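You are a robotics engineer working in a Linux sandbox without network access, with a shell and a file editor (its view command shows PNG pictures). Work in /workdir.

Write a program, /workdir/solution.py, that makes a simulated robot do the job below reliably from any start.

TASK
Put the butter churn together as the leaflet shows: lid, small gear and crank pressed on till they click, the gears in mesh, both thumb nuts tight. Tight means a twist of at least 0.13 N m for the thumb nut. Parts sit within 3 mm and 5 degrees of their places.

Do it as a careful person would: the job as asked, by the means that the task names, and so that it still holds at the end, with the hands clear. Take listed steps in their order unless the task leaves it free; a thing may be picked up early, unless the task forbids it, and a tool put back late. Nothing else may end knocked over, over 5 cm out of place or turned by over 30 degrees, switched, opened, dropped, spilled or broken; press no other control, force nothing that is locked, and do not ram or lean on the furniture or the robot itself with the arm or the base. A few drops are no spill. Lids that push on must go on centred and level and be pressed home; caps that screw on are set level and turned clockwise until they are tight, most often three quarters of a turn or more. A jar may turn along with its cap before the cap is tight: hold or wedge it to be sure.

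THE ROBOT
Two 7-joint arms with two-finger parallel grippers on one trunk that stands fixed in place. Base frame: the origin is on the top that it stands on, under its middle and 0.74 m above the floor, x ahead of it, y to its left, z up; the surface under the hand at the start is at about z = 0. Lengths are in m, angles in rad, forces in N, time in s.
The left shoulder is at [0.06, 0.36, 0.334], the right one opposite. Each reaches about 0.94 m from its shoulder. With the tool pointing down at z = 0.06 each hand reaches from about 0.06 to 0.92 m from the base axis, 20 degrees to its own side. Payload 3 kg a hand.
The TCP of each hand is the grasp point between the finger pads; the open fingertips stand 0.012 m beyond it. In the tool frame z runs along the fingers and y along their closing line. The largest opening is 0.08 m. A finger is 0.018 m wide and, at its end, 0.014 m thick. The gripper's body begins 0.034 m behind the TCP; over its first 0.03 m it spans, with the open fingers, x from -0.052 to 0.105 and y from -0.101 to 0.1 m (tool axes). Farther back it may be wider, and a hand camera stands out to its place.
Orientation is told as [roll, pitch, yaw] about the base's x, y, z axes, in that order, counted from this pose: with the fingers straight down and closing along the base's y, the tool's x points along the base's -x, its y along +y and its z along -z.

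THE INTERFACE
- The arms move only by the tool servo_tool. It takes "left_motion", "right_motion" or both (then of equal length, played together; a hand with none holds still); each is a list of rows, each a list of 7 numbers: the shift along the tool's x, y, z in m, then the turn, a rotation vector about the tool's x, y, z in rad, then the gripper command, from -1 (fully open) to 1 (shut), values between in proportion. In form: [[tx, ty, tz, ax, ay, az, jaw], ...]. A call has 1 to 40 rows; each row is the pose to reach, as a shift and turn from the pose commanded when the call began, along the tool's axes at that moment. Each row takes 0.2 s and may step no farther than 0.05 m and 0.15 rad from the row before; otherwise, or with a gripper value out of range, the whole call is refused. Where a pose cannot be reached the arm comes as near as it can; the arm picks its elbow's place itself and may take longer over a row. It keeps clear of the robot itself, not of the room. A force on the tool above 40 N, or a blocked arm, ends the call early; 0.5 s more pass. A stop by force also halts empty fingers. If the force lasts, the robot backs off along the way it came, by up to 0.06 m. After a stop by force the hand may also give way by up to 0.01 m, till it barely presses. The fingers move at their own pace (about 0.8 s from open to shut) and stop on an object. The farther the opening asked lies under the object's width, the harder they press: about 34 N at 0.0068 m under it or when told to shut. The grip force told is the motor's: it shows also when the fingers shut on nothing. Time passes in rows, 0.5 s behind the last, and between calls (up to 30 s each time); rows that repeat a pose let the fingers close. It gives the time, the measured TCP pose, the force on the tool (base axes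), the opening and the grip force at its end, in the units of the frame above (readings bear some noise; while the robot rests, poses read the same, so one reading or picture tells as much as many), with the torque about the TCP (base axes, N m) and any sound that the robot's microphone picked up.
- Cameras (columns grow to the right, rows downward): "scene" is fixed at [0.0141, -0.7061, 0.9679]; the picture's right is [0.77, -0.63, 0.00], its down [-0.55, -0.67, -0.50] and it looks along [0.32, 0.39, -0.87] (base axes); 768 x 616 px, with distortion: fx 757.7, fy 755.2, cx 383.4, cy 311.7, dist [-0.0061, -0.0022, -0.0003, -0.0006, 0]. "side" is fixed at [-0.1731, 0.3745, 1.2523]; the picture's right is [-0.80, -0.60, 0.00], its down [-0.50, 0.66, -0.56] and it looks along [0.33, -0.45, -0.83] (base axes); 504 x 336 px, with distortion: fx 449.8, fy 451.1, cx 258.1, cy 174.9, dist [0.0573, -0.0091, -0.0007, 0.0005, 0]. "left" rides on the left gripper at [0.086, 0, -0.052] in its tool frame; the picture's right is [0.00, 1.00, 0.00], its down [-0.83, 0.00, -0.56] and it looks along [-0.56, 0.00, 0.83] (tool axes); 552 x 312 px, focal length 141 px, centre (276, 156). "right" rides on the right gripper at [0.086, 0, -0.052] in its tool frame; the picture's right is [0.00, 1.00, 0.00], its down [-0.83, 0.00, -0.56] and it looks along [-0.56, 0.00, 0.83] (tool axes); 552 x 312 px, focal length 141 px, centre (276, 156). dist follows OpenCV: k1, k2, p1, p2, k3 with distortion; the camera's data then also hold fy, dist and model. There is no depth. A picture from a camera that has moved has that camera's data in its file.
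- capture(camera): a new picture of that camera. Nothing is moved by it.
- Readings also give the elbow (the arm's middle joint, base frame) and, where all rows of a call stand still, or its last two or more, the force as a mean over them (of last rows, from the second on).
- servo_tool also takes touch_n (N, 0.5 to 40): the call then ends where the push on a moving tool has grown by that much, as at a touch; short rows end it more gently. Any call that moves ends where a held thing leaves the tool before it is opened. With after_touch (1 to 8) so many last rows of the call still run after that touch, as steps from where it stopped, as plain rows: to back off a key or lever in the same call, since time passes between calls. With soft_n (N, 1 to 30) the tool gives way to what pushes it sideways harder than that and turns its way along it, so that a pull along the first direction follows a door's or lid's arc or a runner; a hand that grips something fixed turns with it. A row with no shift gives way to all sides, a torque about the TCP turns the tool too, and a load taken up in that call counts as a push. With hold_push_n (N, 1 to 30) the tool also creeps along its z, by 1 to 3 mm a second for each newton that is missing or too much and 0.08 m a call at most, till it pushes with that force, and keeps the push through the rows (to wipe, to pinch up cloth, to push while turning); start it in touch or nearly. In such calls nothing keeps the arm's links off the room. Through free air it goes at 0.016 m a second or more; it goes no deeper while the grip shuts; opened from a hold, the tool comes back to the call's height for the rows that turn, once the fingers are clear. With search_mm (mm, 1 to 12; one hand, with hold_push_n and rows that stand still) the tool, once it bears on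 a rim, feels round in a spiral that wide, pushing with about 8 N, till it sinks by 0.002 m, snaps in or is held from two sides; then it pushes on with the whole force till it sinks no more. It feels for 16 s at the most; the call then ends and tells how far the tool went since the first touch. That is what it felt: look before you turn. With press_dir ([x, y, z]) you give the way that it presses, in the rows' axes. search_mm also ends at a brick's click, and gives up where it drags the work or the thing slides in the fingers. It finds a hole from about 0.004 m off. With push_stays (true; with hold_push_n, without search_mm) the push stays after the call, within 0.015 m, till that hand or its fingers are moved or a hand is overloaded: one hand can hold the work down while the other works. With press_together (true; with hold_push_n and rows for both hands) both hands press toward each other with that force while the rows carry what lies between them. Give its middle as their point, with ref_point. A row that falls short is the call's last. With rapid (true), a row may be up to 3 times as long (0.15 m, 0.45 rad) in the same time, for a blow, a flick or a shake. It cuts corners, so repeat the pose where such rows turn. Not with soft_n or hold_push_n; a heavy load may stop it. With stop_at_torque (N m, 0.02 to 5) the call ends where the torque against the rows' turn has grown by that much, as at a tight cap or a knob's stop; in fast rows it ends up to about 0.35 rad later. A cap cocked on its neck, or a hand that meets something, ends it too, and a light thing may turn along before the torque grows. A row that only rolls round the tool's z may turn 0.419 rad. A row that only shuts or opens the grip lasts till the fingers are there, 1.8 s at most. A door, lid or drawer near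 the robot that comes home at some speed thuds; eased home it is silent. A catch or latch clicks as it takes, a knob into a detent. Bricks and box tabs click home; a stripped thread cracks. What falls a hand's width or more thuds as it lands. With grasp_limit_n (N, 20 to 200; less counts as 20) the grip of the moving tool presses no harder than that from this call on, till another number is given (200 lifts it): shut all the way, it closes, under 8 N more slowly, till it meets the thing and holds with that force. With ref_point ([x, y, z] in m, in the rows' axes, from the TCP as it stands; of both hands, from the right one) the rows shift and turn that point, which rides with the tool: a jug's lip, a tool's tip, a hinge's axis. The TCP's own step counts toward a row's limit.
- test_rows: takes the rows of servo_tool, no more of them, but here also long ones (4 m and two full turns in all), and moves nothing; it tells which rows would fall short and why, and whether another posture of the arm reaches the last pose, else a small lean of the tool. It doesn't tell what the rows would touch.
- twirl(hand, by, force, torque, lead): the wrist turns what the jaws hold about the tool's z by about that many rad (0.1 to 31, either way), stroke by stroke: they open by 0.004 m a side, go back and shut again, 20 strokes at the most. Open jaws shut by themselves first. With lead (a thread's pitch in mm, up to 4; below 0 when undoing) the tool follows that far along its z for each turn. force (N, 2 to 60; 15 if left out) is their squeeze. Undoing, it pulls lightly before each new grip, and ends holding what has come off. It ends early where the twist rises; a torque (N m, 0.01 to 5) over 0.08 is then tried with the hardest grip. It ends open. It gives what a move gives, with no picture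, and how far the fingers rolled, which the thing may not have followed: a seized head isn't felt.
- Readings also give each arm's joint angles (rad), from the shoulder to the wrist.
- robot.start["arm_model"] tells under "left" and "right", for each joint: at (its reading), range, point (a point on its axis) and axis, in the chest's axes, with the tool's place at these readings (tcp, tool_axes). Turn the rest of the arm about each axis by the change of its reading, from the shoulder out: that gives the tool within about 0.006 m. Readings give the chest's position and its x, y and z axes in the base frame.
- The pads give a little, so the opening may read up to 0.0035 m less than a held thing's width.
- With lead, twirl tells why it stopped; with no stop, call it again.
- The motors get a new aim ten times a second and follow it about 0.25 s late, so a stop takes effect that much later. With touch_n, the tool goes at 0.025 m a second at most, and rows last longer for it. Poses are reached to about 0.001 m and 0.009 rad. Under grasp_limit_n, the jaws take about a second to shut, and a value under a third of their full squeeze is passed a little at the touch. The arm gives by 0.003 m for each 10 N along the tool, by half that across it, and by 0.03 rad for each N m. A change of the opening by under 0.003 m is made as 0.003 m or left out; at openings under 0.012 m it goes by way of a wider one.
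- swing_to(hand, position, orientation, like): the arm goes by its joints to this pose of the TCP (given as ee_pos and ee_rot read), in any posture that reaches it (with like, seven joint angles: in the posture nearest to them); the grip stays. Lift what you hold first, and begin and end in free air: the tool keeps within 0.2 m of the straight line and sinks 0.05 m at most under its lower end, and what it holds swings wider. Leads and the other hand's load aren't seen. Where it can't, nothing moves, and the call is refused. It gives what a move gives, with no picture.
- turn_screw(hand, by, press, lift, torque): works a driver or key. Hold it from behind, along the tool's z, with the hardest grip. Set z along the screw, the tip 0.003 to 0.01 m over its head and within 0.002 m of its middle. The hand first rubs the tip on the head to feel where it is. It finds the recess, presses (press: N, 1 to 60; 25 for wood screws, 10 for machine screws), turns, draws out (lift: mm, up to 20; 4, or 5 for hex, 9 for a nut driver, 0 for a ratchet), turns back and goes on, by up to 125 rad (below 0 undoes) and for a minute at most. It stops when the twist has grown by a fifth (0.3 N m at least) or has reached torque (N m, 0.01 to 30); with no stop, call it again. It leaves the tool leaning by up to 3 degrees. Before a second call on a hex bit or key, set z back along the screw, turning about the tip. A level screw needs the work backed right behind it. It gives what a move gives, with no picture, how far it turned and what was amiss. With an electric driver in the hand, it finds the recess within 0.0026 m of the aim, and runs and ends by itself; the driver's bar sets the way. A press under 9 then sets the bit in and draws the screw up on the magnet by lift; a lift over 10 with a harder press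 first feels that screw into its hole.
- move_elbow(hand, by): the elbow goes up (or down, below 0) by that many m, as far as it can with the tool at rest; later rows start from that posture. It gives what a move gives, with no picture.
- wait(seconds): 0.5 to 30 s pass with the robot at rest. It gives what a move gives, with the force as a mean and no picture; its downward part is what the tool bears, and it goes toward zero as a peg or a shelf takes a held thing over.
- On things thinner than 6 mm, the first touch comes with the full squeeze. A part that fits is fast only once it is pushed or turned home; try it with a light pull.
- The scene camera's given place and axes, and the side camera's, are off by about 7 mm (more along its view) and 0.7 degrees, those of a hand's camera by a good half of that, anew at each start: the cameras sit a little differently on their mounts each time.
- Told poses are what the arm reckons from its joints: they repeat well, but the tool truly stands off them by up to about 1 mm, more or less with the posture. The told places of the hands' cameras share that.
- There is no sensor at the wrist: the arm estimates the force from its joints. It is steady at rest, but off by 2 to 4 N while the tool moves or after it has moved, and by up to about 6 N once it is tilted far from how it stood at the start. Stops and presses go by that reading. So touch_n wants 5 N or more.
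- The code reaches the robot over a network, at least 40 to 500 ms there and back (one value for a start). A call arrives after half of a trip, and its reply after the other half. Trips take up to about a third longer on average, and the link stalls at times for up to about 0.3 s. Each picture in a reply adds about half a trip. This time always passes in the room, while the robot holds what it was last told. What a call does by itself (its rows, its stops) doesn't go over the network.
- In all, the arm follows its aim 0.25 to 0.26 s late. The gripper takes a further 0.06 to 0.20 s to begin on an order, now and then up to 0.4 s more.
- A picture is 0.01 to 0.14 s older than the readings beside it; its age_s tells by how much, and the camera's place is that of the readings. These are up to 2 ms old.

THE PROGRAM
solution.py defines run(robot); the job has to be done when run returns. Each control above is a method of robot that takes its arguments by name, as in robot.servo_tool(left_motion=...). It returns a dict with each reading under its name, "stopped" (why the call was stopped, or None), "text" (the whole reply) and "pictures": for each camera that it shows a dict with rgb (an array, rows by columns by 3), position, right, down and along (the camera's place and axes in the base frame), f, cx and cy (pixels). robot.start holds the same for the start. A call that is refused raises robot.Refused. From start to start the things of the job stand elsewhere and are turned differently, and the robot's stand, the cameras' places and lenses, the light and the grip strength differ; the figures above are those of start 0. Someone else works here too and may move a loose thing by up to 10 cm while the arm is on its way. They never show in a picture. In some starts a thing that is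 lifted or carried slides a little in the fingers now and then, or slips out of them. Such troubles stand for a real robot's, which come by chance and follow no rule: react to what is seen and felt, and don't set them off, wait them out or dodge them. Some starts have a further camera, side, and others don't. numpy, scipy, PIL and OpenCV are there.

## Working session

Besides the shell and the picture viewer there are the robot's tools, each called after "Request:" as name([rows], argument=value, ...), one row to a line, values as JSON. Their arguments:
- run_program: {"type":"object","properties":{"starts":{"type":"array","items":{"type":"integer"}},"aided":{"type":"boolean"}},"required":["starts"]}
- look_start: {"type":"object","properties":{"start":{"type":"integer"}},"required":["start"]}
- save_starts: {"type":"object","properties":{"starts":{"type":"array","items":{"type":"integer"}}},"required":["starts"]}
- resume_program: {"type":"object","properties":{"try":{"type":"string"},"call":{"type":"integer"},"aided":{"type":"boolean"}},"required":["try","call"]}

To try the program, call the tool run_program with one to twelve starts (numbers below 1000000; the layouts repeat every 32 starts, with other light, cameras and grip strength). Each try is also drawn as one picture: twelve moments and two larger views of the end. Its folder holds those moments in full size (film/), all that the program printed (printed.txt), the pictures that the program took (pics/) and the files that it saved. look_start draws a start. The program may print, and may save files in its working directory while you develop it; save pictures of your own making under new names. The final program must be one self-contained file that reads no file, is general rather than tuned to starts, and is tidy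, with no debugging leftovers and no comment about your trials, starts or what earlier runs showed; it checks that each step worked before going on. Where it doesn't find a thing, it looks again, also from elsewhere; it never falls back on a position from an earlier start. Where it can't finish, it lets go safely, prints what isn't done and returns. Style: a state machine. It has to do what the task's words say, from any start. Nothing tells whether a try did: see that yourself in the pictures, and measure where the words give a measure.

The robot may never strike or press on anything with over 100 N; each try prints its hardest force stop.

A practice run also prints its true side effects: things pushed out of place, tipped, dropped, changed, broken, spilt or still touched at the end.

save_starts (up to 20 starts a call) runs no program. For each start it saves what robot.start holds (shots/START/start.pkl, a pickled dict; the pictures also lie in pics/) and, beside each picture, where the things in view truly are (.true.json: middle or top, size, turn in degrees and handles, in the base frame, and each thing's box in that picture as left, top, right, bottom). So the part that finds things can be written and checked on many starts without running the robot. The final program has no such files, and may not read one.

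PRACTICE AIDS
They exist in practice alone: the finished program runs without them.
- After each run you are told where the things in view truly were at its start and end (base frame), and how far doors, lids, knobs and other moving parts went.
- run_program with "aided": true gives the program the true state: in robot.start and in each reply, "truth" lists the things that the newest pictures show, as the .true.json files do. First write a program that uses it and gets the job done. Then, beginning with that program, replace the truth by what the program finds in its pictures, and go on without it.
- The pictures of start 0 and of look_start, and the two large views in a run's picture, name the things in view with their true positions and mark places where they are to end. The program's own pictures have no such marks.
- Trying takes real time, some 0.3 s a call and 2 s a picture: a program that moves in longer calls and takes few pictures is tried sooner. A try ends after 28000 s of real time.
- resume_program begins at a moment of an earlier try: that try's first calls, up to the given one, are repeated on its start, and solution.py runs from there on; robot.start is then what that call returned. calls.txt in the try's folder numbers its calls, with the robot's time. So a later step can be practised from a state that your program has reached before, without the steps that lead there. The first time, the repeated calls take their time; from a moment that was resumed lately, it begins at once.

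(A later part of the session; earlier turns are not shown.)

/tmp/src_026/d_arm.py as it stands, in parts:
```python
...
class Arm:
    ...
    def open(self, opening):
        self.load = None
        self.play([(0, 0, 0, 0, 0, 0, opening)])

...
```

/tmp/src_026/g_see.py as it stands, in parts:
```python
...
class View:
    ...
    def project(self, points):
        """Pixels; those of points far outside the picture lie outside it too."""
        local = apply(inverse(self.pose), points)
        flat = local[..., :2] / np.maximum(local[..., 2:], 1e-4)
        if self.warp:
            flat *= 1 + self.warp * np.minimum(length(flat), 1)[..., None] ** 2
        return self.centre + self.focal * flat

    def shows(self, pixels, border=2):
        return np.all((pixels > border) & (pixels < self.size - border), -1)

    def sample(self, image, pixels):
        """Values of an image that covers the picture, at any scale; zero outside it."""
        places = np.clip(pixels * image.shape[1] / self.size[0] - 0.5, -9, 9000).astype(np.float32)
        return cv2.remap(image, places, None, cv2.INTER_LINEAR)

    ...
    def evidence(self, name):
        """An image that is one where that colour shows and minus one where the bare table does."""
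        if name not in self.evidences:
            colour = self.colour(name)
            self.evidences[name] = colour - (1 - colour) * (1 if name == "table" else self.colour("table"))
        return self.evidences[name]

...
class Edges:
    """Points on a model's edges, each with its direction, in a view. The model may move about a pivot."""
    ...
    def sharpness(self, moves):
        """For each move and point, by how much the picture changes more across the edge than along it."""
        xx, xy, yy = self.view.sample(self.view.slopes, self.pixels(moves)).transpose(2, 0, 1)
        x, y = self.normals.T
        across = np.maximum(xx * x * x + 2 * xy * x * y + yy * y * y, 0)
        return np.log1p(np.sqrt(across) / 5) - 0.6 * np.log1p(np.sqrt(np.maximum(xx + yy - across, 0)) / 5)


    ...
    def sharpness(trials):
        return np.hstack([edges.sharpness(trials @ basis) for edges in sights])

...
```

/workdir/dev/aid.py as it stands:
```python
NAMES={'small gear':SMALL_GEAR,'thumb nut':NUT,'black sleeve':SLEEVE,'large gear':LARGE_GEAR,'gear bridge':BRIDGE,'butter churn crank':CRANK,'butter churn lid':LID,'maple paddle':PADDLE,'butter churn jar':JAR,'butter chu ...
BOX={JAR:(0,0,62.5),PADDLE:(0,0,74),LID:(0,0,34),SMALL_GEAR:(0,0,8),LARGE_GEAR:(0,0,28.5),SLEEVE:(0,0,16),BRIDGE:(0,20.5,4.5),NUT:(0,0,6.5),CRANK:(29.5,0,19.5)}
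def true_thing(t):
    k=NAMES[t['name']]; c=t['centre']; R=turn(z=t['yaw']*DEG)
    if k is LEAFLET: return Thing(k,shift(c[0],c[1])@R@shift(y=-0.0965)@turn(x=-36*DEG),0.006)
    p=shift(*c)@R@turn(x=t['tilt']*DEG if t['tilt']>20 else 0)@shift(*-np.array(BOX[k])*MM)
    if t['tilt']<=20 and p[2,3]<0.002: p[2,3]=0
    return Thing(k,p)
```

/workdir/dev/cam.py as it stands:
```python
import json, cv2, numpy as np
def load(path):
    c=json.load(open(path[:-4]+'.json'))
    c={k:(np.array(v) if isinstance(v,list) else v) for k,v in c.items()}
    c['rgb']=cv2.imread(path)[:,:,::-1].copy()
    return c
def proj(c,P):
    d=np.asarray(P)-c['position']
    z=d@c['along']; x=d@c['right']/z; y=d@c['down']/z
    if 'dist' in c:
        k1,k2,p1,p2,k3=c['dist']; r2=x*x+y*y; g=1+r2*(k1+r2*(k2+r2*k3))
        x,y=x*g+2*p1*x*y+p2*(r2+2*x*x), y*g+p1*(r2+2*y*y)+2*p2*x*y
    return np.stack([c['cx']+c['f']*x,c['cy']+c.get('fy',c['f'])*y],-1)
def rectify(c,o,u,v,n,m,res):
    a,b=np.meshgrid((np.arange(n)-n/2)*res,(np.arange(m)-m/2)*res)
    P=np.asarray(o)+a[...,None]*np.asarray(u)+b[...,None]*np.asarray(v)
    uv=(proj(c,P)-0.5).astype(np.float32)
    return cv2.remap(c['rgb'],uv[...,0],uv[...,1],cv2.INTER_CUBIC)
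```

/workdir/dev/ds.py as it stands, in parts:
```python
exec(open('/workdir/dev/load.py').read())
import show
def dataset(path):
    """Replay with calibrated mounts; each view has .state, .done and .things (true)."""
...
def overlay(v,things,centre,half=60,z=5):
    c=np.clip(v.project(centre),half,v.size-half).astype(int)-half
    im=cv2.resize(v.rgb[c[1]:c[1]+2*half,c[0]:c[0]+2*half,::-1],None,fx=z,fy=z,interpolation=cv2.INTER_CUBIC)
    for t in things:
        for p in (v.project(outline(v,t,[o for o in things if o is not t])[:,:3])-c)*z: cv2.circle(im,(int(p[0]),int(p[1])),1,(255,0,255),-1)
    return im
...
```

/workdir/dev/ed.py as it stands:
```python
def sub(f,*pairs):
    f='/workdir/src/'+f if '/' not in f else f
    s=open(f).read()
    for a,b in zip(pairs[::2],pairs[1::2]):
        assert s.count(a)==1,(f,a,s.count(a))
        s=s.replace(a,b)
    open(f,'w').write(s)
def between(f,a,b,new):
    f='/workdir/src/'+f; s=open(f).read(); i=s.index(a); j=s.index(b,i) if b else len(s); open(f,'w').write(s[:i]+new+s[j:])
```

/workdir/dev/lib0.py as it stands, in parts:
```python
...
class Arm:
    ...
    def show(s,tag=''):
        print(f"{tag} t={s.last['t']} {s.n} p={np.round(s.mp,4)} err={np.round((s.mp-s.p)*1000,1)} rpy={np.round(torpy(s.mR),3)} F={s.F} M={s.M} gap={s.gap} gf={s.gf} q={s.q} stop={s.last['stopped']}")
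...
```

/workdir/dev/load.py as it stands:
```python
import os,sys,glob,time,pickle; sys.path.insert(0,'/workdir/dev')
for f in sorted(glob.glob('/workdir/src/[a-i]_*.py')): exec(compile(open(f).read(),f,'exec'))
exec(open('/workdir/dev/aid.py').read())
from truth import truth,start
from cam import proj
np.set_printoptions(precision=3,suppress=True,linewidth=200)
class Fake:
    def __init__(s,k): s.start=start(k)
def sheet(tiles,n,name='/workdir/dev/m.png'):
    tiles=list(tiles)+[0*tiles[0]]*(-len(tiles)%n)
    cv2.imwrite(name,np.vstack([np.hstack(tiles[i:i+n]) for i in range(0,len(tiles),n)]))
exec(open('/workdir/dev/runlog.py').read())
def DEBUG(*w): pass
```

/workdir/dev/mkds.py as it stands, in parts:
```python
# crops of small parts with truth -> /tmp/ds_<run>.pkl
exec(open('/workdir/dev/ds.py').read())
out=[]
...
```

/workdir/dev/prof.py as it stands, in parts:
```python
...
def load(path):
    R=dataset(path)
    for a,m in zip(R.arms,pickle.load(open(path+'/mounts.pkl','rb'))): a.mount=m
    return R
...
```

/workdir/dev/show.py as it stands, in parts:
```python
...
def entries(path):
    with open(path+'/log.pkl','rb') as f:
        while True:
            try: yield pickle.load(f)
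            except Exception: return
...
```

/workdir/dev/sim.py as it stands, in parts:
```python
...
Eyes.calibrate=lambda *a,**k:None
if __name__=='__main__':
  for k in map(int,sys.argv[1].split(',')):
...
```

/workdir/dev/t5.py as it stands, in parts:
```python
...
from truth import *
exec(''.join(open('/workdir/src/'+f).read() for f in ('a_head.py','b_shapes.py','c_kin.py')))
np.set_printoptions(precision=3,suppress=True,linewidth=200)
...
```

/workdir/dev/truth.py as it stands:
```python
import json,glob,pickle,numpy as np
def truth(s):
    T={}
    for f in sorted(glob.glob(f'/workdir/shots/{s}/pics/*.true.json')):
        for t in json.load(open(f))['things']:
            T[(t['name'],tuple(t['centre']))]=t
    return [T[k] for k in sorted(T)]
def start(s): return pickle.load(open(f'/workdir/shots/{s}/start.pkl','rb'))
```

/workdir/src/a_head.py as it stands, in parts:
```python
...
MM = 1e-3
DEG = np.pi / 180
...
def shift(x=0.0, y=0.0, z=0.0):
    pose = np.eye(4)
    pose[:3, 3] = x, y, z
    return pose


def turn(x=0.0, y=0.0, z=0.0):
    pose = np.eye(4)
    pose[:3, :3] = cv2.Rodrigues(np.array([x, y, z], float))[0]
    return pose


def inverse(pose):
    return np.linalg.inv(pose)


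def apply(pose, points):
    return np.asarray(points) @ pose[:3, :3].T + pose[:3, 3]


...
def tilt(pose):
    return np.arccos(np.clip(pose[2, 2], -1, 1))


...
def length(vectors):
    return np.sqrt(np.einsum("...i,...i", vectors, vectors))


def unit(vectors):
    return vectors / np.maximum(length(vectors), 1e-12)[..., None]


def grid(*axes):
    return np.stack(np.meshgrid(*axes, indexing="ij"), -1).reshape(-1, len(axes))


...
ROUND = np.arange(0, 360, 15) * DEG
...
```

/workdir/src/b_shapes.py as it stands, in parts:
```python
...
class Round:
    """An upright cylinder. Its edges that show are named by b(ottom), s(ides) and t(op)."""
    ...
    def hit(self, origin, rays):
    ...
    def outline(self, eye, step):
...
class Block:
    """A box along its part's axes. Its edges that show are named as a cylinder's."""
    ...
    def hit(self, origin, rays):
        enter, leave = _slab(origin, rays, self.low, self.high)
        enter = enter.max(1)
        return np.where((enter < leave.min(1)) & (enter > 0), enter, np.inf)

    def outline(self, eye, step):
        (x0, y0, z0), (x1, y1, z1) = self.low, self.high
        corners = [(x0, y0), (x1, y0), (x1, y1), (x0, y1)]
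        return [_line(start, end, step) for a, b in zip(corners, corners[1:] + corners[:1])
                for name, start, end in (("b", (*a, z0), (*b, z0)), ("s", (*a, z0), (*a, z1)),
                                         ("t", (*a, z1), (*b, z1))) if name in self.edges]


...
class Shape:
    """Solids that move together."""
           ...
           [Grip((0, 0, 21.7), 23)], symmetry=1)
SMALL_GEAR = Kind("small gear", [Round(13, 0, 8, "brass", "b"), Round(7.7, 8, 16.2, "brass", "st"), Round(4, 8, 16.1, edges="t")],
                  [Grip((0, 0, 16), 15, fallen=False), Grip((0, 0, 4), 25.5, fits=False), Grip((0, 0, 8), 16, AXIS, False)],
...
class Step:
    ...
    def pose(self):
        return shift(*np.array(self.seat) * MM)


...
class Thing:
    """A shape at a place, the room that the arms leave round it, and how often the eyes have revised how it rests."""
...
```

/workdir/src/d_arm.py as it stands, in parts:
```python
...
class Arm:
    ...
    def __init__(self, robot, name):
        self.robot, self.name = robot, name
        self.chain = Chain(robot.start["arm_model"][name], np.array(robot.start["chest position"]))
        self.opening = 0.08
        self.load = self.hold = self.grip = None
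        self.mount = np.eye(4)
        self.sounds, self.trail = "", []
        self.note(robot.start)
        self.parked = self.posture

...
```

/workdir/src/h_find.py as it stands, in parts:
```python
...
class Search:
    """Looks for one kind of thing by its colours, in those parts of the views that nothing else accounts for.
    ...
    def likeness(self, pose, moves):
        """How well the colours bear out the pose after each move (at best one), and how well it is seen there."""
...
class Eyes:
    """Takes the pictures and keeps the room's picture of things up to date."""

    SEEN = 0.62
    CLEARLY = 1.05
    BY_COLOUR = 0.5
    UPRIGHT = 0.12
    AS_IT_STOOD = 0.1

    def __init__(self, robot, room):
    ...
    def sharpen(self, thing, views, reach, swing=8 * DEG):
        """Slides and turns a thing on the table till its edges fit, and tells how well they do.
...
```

```bash
cd /workdir; export OMP_NUM_THREADS=1; python dev/t34.py 026 6 | cut -c1-330; for s in 103 107 109 140 111 117; do grep -c "40 N" runs/026_start$s/printed.txt; done; python - <<'E'
import sys
sys.path.insert(0,'dev')
from show import entries
import glob,numpy as np
for p in sorted(glob.glob('runs/026*')):
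    for n,name,kw,r in entries(p):
        if name!='note' and name!='capture' and '40 N' in (r.get('stopped') or ''): print(p,n)
E
```

```text
start103 left free [0.  0.  0.1]  34.6 tw0.02 nut-24 jar1 F14 g32 | 34.9 tw0.0 nut-21 jar0 F15 g32 | 35.3 tw0.02 nut-20 jar0 F16 g32 | 35.6 tw0.01 nut-18 jar-1 F18 g32 | 35.9 tw0.16 nut-17 jar0 F15 g32 | 36.2 tw0.27 nut-12 jar-1 F12 g32 
start103 left free [0.  0.  0.1]  34.4 tw0.02 nut-18 jar0 F14 g32 | 34.7 tw0.01 nut-19 jar0 F17 g32 | 35.1 tw0.04 nut-17 jar-1 F14 g32 | 35.4 tw0.12 nut-16 jar0 F16 g32 | 35.7 tw0.3 nut-12 jar-1 F15 g32 | 35.8 tw0.25 nut1 jar-2 F15 g32 
start107 right free [0.  0.  0.1]  35.0 tw-0.02 nut-16 jar0 F21 g42 | 35.3 tw0.0 nut-12 jar0 F23 g41 | 35.6 tw0.0 nut-17 jar1 F20 g42 | 35.9 tw0.02 nut-18 jar0 F23 g42 | 36.2 tw0.19 nut-17 jar0 F22 g42 | 36.3 tw0.22 nut-4 jar-1 F22 g42 
start107 right free [0.  0.  0.1]  15.9 tw-0.02 nut119 jar0 F11 g42 | 19.8 tw0.0 nut121 jar0 F13 g42 | 20.3 tw0.03 nut-33 jar0 F1 g42 | 20.7 tw0.0 nut-20 jar-1 F28 g42 | 24.6 tw0.01 nut121 jar1 F9 g41 | 25.4 tw0.01 nut-51 jar0 F1 g42 
start107 right free [0.  0.  0.1]  34.6 tw0.0 nut-22 jar0 F25 g42 | 34.9 tw0.01 nut-29 jar0 F22 g42 | 35.2 tw0.01 nut-19 jar0 F22 g42 | 35.6 tw0.04 nut-19 jar0 F23 g42 | 35.9 tw0.24 nut-18 jar0 F23 g42 | 36.0 tw0.26 nut-5 jar0 F23 g42 
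start109 left free [-0.   0.1  0.1]  34.5 tw-0.16 nut-18 jar0 F18 g41 | 34.8 tw-0.02 nut-18 jar0 F19 g41 | 35.1 tw0.05 nut-18 jar0 F17 g41 | 35.5 tw0.04 nut-15 jar-3 F18 g41 | 35.8 tw0.29 nut-13 jar-2 F16 g41 | 35.9 tw0.18 nut-3 jar-2 F19 g40 
start109 left free [-0.   0.   0.1]  35.6 tw0.02 nut-19 jar0 F20 g42 | 35.9 tw0.06 nut-18 jar-1 F21 g41 | 36.3 tw0.17 nut-17 jar0 F20 g42 | 36.4 tw0.12 nut-8 jar0 F19 g41 | 36.7 tw0.28 nut-14 jar-1 F21 g41 | 36.8 tw0.22 nut0 jar-1 F19 g42 
start111 right free [0.  0.  0.1]  34.4 tw0.02 nut-19 jar0 F16 g39 | 34.7 tw0.04 nut-18 jar0 F17 g39 | 35.0 tw-0.02 nut-19 jar-1 F17 g39 | 35.3 tw0.03 nut-18 jar0 F18 g40 | 35.6 tw0.25 nut-18 jar0 F20 g39 | 35.8 tw0.25 nut-5 jar0 F18 g38 
start111 right free [-0.   0.   0.1]  36.7 tw0.03 nut-21 jar0 F15 g39 | 37.0 tw0.06 nut-18 jar-1 F17 g39 | 37.4 tw0.0 nut-20 jar-1 F15 g39 | 37.7 tw0.12 nut-19 jar0 F16 g40 | 38.1 tw0.3 nut-16 jar-1 F14 g39 | 38.2 tw0.34 nut0 jar-1 F13 g39 
start117 left free [-0.   0.1  0.1]  34.4 tw-0.01 nut-18 jar-1 F13 g31 | 34.7 tw-0.04 nut-20 jar1 F14 g32 | 35.0 tw-0.01 nut-19 jar1 F15 g32 | 35.4 tw0.02 nut-18 jar1 F17 g32 | 35.7 tw0.19 nut-15 jar-1 F19 g32 | 35.8 tw0.16 nut-3 jar-3 F17 g32 
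start117 left free [0.1 0.1 0.3]  38.9 tw0.18 nut-20 jar0 F24 g32 | 39.0 tw0.11 nut-6 jar0 F24 g32 | 39.4 tw0.06 nut-19 jar0 F25 g32 | 39.7 tw0.16 nut-20 jar0 F25 g32 | 40.0 tw0.0 nut-19 jar0 F22 g32 | 40.3 tw0.12 nut-19 jar0 F25 g32 
start117 left free [0.1 0.1 0.2]  49.6 tw0.06 nut-21 jar0 F24 g32 | 49.9 tw0.11 nut-23 jar0 F24 g32 | 50.2 tw0.09 nut-20 jar0 F23 g32 | 50.5 tw0.12 nut-18 jar0 F23 g33 | 50.8 tw0.17 nut-20 jar0 F25 g32 | 51.0 tw0.18 nut-9 jar0 F21 g32 
start140 left free [0.  0.  0.1]  36.9 tw0.01 nut-21 jar1 F22 g34 | 37.2 tw0.05 nut-18 jar-1 F19 g34 | 37.6 tw0.2 nut-17 jar-1 F19 g34 | 37.7 tw0.15 nut-6 jar-1 F18 g34 | 38.0 tw0.35 nut-16 jar-2 F16 g34 | 38.1 tw0.42 nut-3 jar-2 F18 g34 
start140 left free [0.  0.  0.1]  36.5 tw0.04 nut-19 jar0 F18 g34 | 36.8 tw0.01 nut-19 jar0 F18 g34 | 37.2 tw0.03 nut-19 jar0 F18 g34 | 37.5 tw0.13 nut-18 jar0 F17 g34 | 37.8 tw0.28 nut-17 jar0 F19 g33 | 38.0 tw0.25 nut-1 jar-1 F17 g34 
0
1
0
0
0
1
runs/026_start107 513
runs/026_start117 672
```

```bash
cd /workdir; export OMP_NUM_THREADS=1; cat > dev/crops.py <<'E'
# python dev/crops.py kind held|near|far "tilts lo hi"
exec(open('/workdir/dev/ds.py').read())
D=pickle.load(open('/tmp/ds.pkl','rb'))
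kind,mode=sys.argv[1:3]; N=int(sys.argv[3]) if len(sys.argv)>3 else 8
sel=[o for o in D if o['kind']==kind and ('held' if o['held'] else 'near' if o['d']<0.2 else 'far')==mode]
from collections import defaultdict
G=defaultdict(list)
for o in sel: G[int(round(o['tilt']/15)*15)].append(o)
pick=[]
for k in sorted(G):
    g=G[k]; pick+= [g[i] for i in np.unique(np.linspace(0,len(g)-1,N).astype(int))]
cache_={}
tiles=[]
for run in sorted({o['run'] for o in pick}):
    L={e[0]:e[3] for e in show.entries(run) if e[1]=='capture'}
    for o in pick:
        if o['run']!=run: continue
        p=list(L[o['n']]['pictures'].values())[0]; im=cv2.imdecode(p['rgb'],1)[...,::-1]
        loc=(o['c']-p['position'])@np.array([p['right'],p['down'],p['along']]).T; px=np.array([p['cx'],p['cy']])+p['f']*loc[:2]/loc[2]
        h=int(0.028*p['f']/loc[2]); t=cv2.getRectSubPix(np.ascontiguousarray(im),(2*h,2*h),tuple(map(float,px)))
        t=cv2.resize(t,(170,170),interpolation=cv2.INTER_CUBIC); cv2.putText(t,f"{o['tilt']} {run[-3:]}@{o['n']}",(2,12),0,0.42,(0,0,255),1); o['tile']=t
sheet([o['tile'] for o in pick],8)
print({k:len(g) for k,g in sorted(G.items())})
E
python dev/crops.py "thumb nut" near 8; cp dev/m.png dev/m1.png; python dev/crops.py "small gear" near 8; cp dev/m.png dev/m2.png
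```

```text
{0: 22, 90: 8, 180: 2}
{0: 11, 90: 21, 120: 24, 180: 8}
```

View /workdir/dev/m1.png

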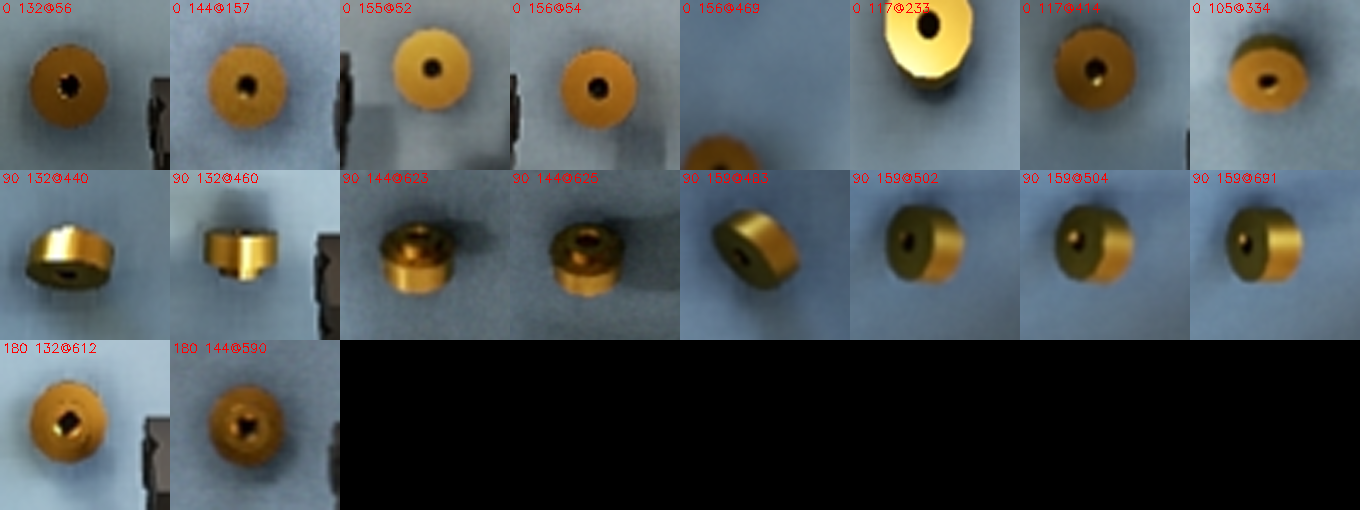

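View /workdir/dev/m2.png

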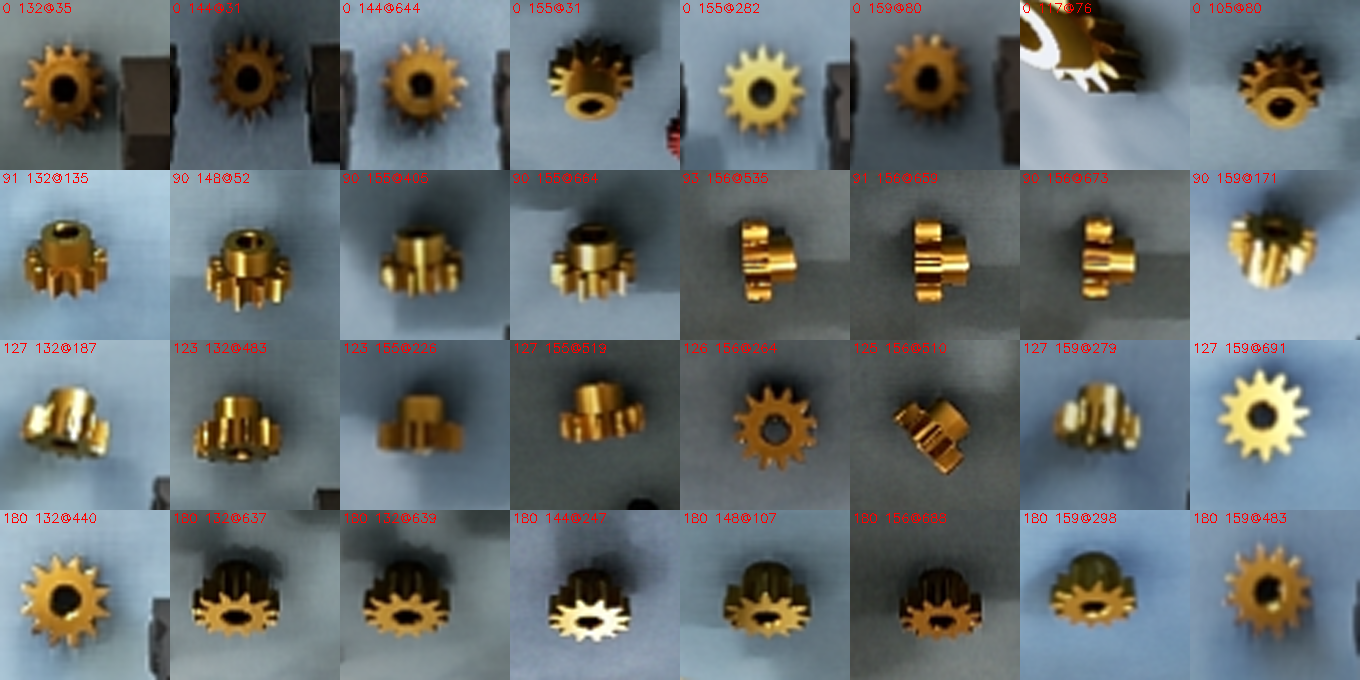

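```bash
cd /workdir; export OMP_NUM_THREADS=1; python dev/crops.py "thumb nut" held 4; cp dev/m.png dev/m1.png; python dev/crops.py "small gear" held 3; cp dev/m.png dev/m2.png; python dev/crops.py "thumb nut" far 8; cp dev/m.png dev/m3.png; python -c "
import cv2,numpy as np
cv2.imwrite('dev/m.png',np.vstack([cv2.imread(f'dev/m{i}.png') for i in (1,2,3)]))"
```

```text
{0: 18, 75: 1, 90: 2, 105: 1, 150: 2, 165: 1, 180: 4}
{0: 12, 30: 1, 75: 5, 90: 15, 105: 5, 120: 16, 135: 9, 180: 16}
{0: 288, 90: 37, 180: 9}
```

View /workdir/dev/m.png

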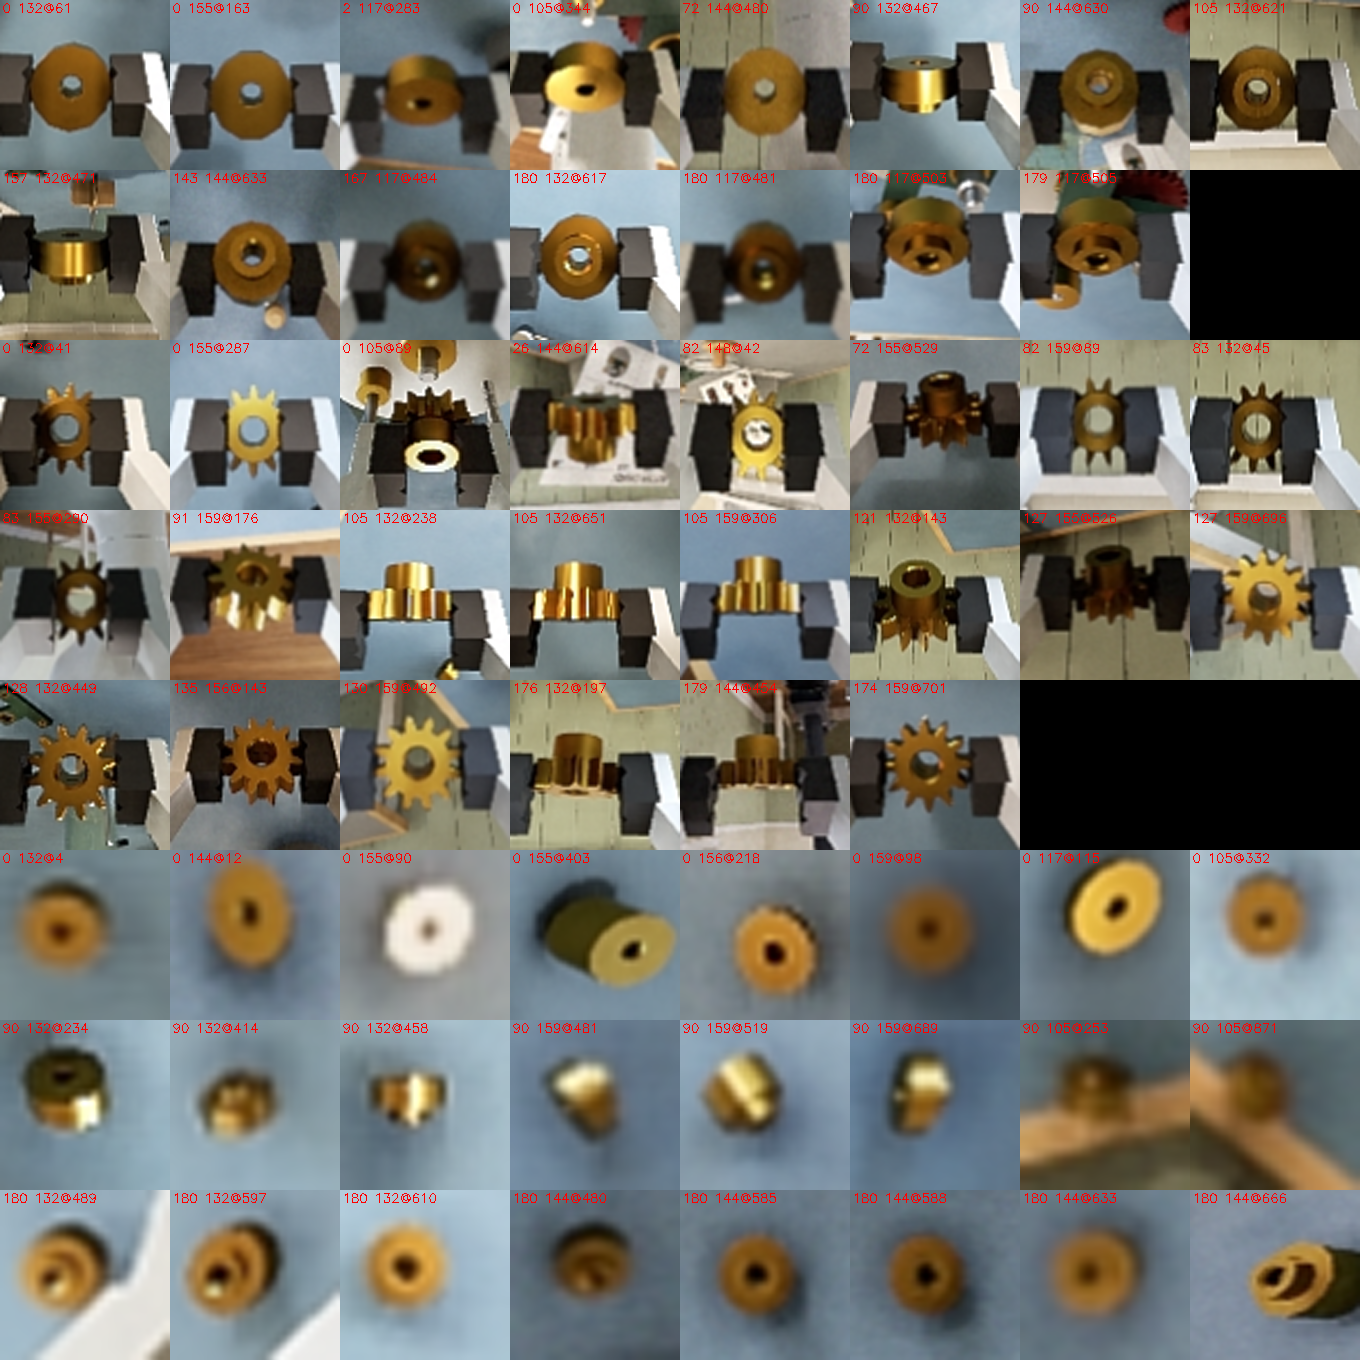

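```bash
cd /workdir; export OMP_NUM_THREADS=1; python - <<'E'
exec(open('/workdir/dev/ed.py').read())
sub('b_shapes.py','Round(4, 8, 16.1, edges="t")','Round(4, 0, 16.1, edges="bt")')
E
cat > dev/feat.py <<'E'
# features of all rest hypotheses for dataset samples -> /tmp/feat_<part>.pkl
exec(open('/workdir/dev/ds.py').read())
D=pickle.load(open('/tmp/ds.pkl','rb')); part=int(sys.argv[1]); K={k.name:k for k in NAMES.values()}
rng=np.random.default_rng(0)
def silhouette(v,th):
    px=v.project(apply(th.pose,th.kind.corners)); lo,hi=px.min(0)-1,px.max(0)+1; pitch=max(np.sqrt(np.prod(hi-lo))/40,0.3)
    P=grid(np.arange(lo[0],hi[0],pitch),np.arange(lo[1],hi[1],pitch)); inv=inverse(th.pose)@v.pose
    rays=unit(np.c_[(P-v.centre)/v.focal,np.ones(len(P))]@inv[:3,:3].T); S=[s for s in th.kind.solids if s.colour]
    dep=np.array([s.hit(inv[:3,3],rays) for s in S]); hit=np.isfinite(dep.min(0)); P=P[hit]; idx=dep.argmin(0)[hit]
    free=v.sample(v.free,P[None])[0]
    ev=np.array([v.sample(v.evidence(s.colour),P[None])[0] for s in S])[idx,np.arange(len(P))]
    nt=1-2*v.sample(v.tab,P[None])[0]
    return np.array([(ev*free).sum(),(nt*free).sum(),free.sum()])*pitch**2
def edgef(v,th):
    lines=outline(v,th); eye=v.pose[:3,3]; step=max(length(th.pose[:3,3]-eye)/90,th.kind.bounds.high.max()/100)
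    e=Edges(v,lines,shift(*th.centre))
    if not len(e.points): return np.zeros(2)
    l=lines[v.shows(v.project(lines[:,:3]))]; L=length(v.project(l[:,:3]+MM*l[:,3:])-v.project(l[:,:3]))*step/MM
    s=e.sharpness(np.zeros((1,6)))[0]
    return np.array([s@L,L.sum()])
out=[]; t0=time.time()
for run in sorted({o['run'] for o in D})[part::2]:
    R=dataset(run); V={v.n:v for v in R.views}
    for o in D:
        if o['run']!=run or o['held'] or o['d']>0.31: continue
        if o['tilt']<20 and o['d']>0.2 and rng.random()>0.25: continue
        v=V[o['n']]; k=K[o['kind']]; hyps=[]
        w=v.tones; v.tab=np.clip(0.5+np.minimum((0.22-w[0])/0.15,(w[2]+1.3)/0.3),0,1)
        sr=Search(k,[v],Thing(Shape(Block((-3000,3000),(-3000,3000),(-30,0))),np.eye(4)),[]) 
        for ri,rest in enumerate(k.rests):
            sym=k.symmetry if abs(rest[2,2])>0.99 else 1
            for yaw in (ROUND[:24//sym:2] if sym else [0.0]):
                p=turn(z=yaw)@rest; p=shift(*(o['c']-apply(p,np.array(BOX[k])*MM))[:2])@p; th=Thing(k,p)
                s=R.eyes.sharpen(th,[v],5*MM,15*DEG)
                hyps.append(dict(rest=ri,pose=th.pose,mean=s,edge=edgef(v,th),sil=silhouette(v,th),like=sr.likeness(th.pose,np.eye(4)[None])[0][0]))
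        loc=apply(inverse(v.pose),o['c']); out.append({**o,'hyps':hyps,'scale':v.focal[0]/loc[2]*MM*(length(loc)/loc[2])**0.5})
        v.evidences={}
    print(run,len(out),time.time()-t0,flush=True); del R,V
pickle.dump(out,open(f'/tmp/feat_{part}.pkl','wb'))
E
(timeout 1500 python dev/feat.py 0 > /tmp/f0.txt 2>&1 &) ; timeout 560 python dev/feat.py 1; cat /tmp/f0.txt
```

```text
runs/026_start117 26 14.854140520095825
runs/027_start144 58 30.762197971343994
runs/027_start155 136 72.98764109611511
runs/027_start159 169 90.50289726257324
runs/024_start105 17 7.348270893096924
runs/027_start132 47 20.434549570083618
runs/027_start148 54 24.03916335105896
runs/027_start156 142 72.13572978973389
```

```bash
cd /workdir; export OMP_NUM_THREADS=1; cat > dev/merit.py <<'E'
exec(open('/workdir/dev/load.py').read())
F=sum([pickle.load(open(f'/tmp/feat_{i}.pkl','rb')) for i in (0,1)],[]); K={k.name:k for k in NAMES.values()}
from collections import defaultdict,Counter
def area(k): # mean projected area (mm2), rough
    rng=np.random.default_rng(0); A=[]
    for d in unit(rng.normal(size=(30,3))):
        u=unit(np.cross(d,(1,0.3,0.2))); w=np.cross(d,u); s=length(k.bounds.high-k.bounds.low)/2
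        P=grid(np.linspace(-s,s,60),np.linspace(-s,s,60))@np.array([u,w])+k.middle; eye=k.middle+5*d
        A.append(np.isfinite(k.hit(np.eye(4),eye,unit(P-eye))).mean()*4*s*s/MM/MM)
    return np.mean(A)
AREA={n:area(k) for n,k in K.items() if n in {o['kind'] for o in F}}
def good(o,h):
    t=tilt(h['pose'])/DEG
    if abs(t-o['tilt'])>14: return 0
    b=o['belief']
    if 20<t<160 and b is not None and abs(tilt(b)/DEG-o['tilt'])<14:
        c=b[:3,2]@h['pose'][:3,2]
        return 1 if (abs(c) if o['kind']=='sleeve' else c)>0.9 else 0
    return 1
def feats(o,h):
    A=AREA[o['kind']]*o['scale']**2; Pm=6*np.sqrt(A)
    return np.array([h['mean'],h['like'],h['edge'][0]/Pm,h['edge'][1]/Pm,h['sil'][0]/A,h['sil'][1]/A,h['sil'][2]/A])
for o in F: o['X']=np.array([feats(o,h) for h in o['hyps']]); o['y']=np.array([good(o,h) for h in o['hyps']],bool)
F=[o for o in F if o['y'].any() and not o['y'].all() and o['X'][:,1].max()>0.2]
def report(name,w):
    C=defaultdict(list)
    for o in F:
        s=o['X']@w; C[(o['kind'],'n' if o['d']<0.2 else 'f')].append(s[o['y']].max()-s[~o['y']].max())
    print(name,np.round(w,2),' '.join(f'{k[0][:7]}{k[1]}:{sum(x<0 for x in v)}/{len(v)}' for k,v in sorted(C.items())),'ALL',sum(x<0 for v in C.values() for x in v))
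if __name__=='__main__':
    print(AREA)
    report('mean',np.array([1,0,0,0,0,0,0.])); report('old',np.array([1,.5,0,0,0,0,0]))
    report('edge',np.array([0,0,1,-.6,0,0,0])); report('silc',np.array([0,0,0,0,1,0,0.])); report('siln',np.array([0,0,0,0,0,1,0.]))
    from scipy.optimize import minimize
    from scipy.special import logsumexp
    for use in ([0,1],[2,3],[2,3,1],[2,3,4,6],[2,3,5,6],[2,3,5],[2,3,4],[0,4],[0,5],[0,1,2,3,4,5,6]):
        def loss(w): return sum(np.logaddexp(0,(o['X'][~o['y']][:,use]@w).max()-(o['X'][o['y']][:,use]@w).max()) for o in F)+0.002*w@w
        r=minimize(loss,np.ones(len(use)),method='Powell'); w=np.zeros(7); w[use]=r.x; report(f'fit {r.fun:.0f}',w)
E
timeout 500 python dev/merit.py
```

```text
{'small gear': np.float64(463.5386107407408), 'thumb nut': np.float64(398.37341000000004), 'sleeve': np.float64(478.4674766666666), 'large gear': np.float64(1625.3390166666663), 'crank': np.float64(1261.620025925926), 'paddle': np.float64(6242.407722222221)}
mean [1. 0. 0. 0. 0. 0. 0.] crankf:0/9 crankn:2/28 large gf:0/10 large gn:0/6 paddlef:0/9 paddlen:0/16 sleevef:0/33 sleeven:0/44 small gf:19/38 small gn:33/64 thumb nf:2/11 thumb nn:4/30 ALL 60
old [1.  0.5 0.  0.  0.  0.  0. ] crankf:0/9 crankn:3/28 large gf:0/10 large gn:0/6 paddlef:0/9 paddlen:0/16 sleevef:0/33 sleeven:0/44 small gf:15/38 small gn:31/64 thumb nf:2/11 thumb nn:4/30 ALL 55
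edge [ 0.   0.   1.  -0.6  0.   0.   0. ] crankf:0/9 crankn:2/28 large gf:0/10 large gn:0/6 paddlef:0/9 paddlen:0/16 sleevef:0/33 sleeven:0/44 small gf:20/38 small gn:25/64 thumb nf:4/11 thumb nn:2/30 ALL 53
silc [0. 0. 0. 0. 1. 0. 0.] crankf:0/9 crankn:4/28 large gf:0/10 large gn:0/6 paddlef:0/9 paddlen:0/16 sleevef:3/33 sleeven:1/44 small gf:17/38 small gn:25/64 thumb nf:4/11 thumb nn:3/30 ALL 57
siln [0. 0. 0. 0. 0. 1. 0.] crankf:0/9 crankn:4/28 large gf:0/10 large gn:0/6 paddlef:0/9 paddlen:0/16 sleevef:3/33 sleeven:1/44 small gf:19/38 small gn:27/64 thumb nf:2/11 thumb nn:4/30 ALL 60
fit 115 [4.16 1.67 0.   0.   0.   0.   0.  ] crankf:0/9 crankn:3/28 large gf:0/10 large gn:0/6 paddlef:0/9 paddlen:0/16 sleevef:0/33 sleeven:0/44 small gf:16/38 small gn:30/64 thumb nf:2/11 thumb nn:4/30 ALL 55
fit 102 [ 0.    0.    4.88 -3.66  0.    0.    0.  ] crankf:0/9 crankn:2/28 large gf:0/10 large gn:0/6 paddlef:0/9 paddlen:0/16 sleevef:0/33 sleeven:0/44 small gf:21/38 small gn:25/64 thumb nf:4/11 thumb nn:2/30 ALL 54
fit 102 [ 0.    0.15  4.84 -3.68  0.    0.    0.  ] crankf:0/9 crankn:2/28 large gf:0/10 large gn:0/6 paddlef:0/9 paddlen:0/16 sleevef:0/33 sleeven:0/44 small gf:21/38 small gn:26/64 thumb nf:4/11 thumb nn:2/30 ALL 55
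fit 99 [ 0.    0.    4.83 -4.02  0.6   0.    0.98] crankf:0/9 crankn:2/28 large gf:0/10 large gn:0/6 paddlef:0/9 paddlen:0/16 sleevef:0/33 sleeven:0/44 small gf:19/38 small gn:22/64 thumb nf:4/11 thumb nn:2/30 ALL 49
fit 98 [ 0.    0.    4.74 -3.88  0.    0.97  1.03] crankf:0/9 crankn:2/28 large gf:0/10 large gn:0/6 paddlef:0/9 paddlen:0/16 sleevef:0/33 sleeven:0/44 small gf:17/38 small gn:22/64 thumb nf:4/11 thumb nn:3/30 ALL 48
fit 100 [ 0.    0.    4.61 -3.36  0.    0.99  0.  ] crankf:0/9 crankn:2/28 large gf:0/10 large gn:0/6 paddlef:0/9 paddlen:0/16 sleevef:0/33 sleeven:0/44 small gf:17/38 small gn:20/64 thumb nf:4/11 thumb nn:2/30 ALL 45
fit 101 [ 0.    0.    4.64 -3.39  0.67  0.    0.  ] crankf:0/9 crankn:2/28 large gf:0/10 large gn:0/6 paddlef:0/9 paddlen:0/16 sleevef:0/33 sleeven:0/44 small gf:19/38 small gn:21/64 thumb nf:4/11 thumb nn:2/30 ALL 48
fit 114 [3.94 0.   0.   0.   1.23 0.   0.  ] crankf:0/9 crankn:2/28 large gf:0/10 large gn:0/6 paddlef:0/9 paddlen:0/16 sleevef:0/33 sleeven:0/44 small gf:14/38 small gn:23/64 thumb nf:2/11 thumb nn:4/30 ALL 45
fit 111 [4.   0.   0.   0.   0.   1.45 0.  ] crankf:0/9 crankn:2/28 large gf:0/10 large gn:0/6 paddlef:0/9 paddlen:0/16 sleevef:0/33 sleeven:0/44 small gf:14/38 small gn:23/64 thumb nf:2/11 thumb nn:4/30 ALL 45
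fit 97 [-0.1   0.59  5.02 -4.26 -2.55  2.93  0.82] crankf:0/9 crankn:3/28 large gf:0/10 large gn:0/6 paddlef:0/9 paddlen:0/16 sleevef:0/33 sleeven:0/44 small gf:19/38 small gn:22/64 thumb nf:4/11 thumb nn:3/30 ALL 51
```

```bash
cd /workdir; export OMP_NUM_THREADS=1; cat > dev/merit2.py <<'E'
import sys; A=sys.argv; __name__='x'
exec(open('/workdir/dev/merit.py').read()); exec(open('/workdir/dev/ds.py').read().split('\n',1)[1])
w=np.array([0,0,1,-.73,0,.22,0]); bad=[]
for o in F:
    s=o['X']@w; i=np.where(o['y'],s,-9).argmax(); j=np.where(~o['y'],s,-9).argmax()
    if s[i]<s[j] and o['d']<0.2 and o['kind'] in A[1].split(','): bad.append((o,i,j,s))
tiles=[]
for run in sorted({b[0]['run'] for b in bad}):
    R=dataset(run); V={v.n:v for v in R.views}
    for o,i,j,s in bad:
        if o['run']!=run: continue
        v=V[o['n']]; half=int((45 if o['kind']=='crank' else 19)*o['scale']); 
        ims=[cv2.resize(overlay(v,th,o['c'],half,6),(150,150),interpolation=cv2.INTER_AREA) for th in ([],[Thing(K[o['kind']],o['hyps'][i]['pose'])],[Thing(K[o['kind']],o['hyps'][j]['pose'])])]
        for im,t in zip(ims,(f"{o['tilt']} {run[-3:]}@{o['n']}",f"{s[i]:.2f}",f"{tilt(o['hyps'][j]['pose'])/DEG:.0f} {s[j]:.2f}")): cv2.putText(im,t,(2,12),0,0.45,(0,0,255),1)
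        tiles.append(np.hstack(ims))
sheet(tiles,3)
E
timeout 500 python dev/merit2.py "small gear,thumb nut,crank"
```

```text
(no output)
```

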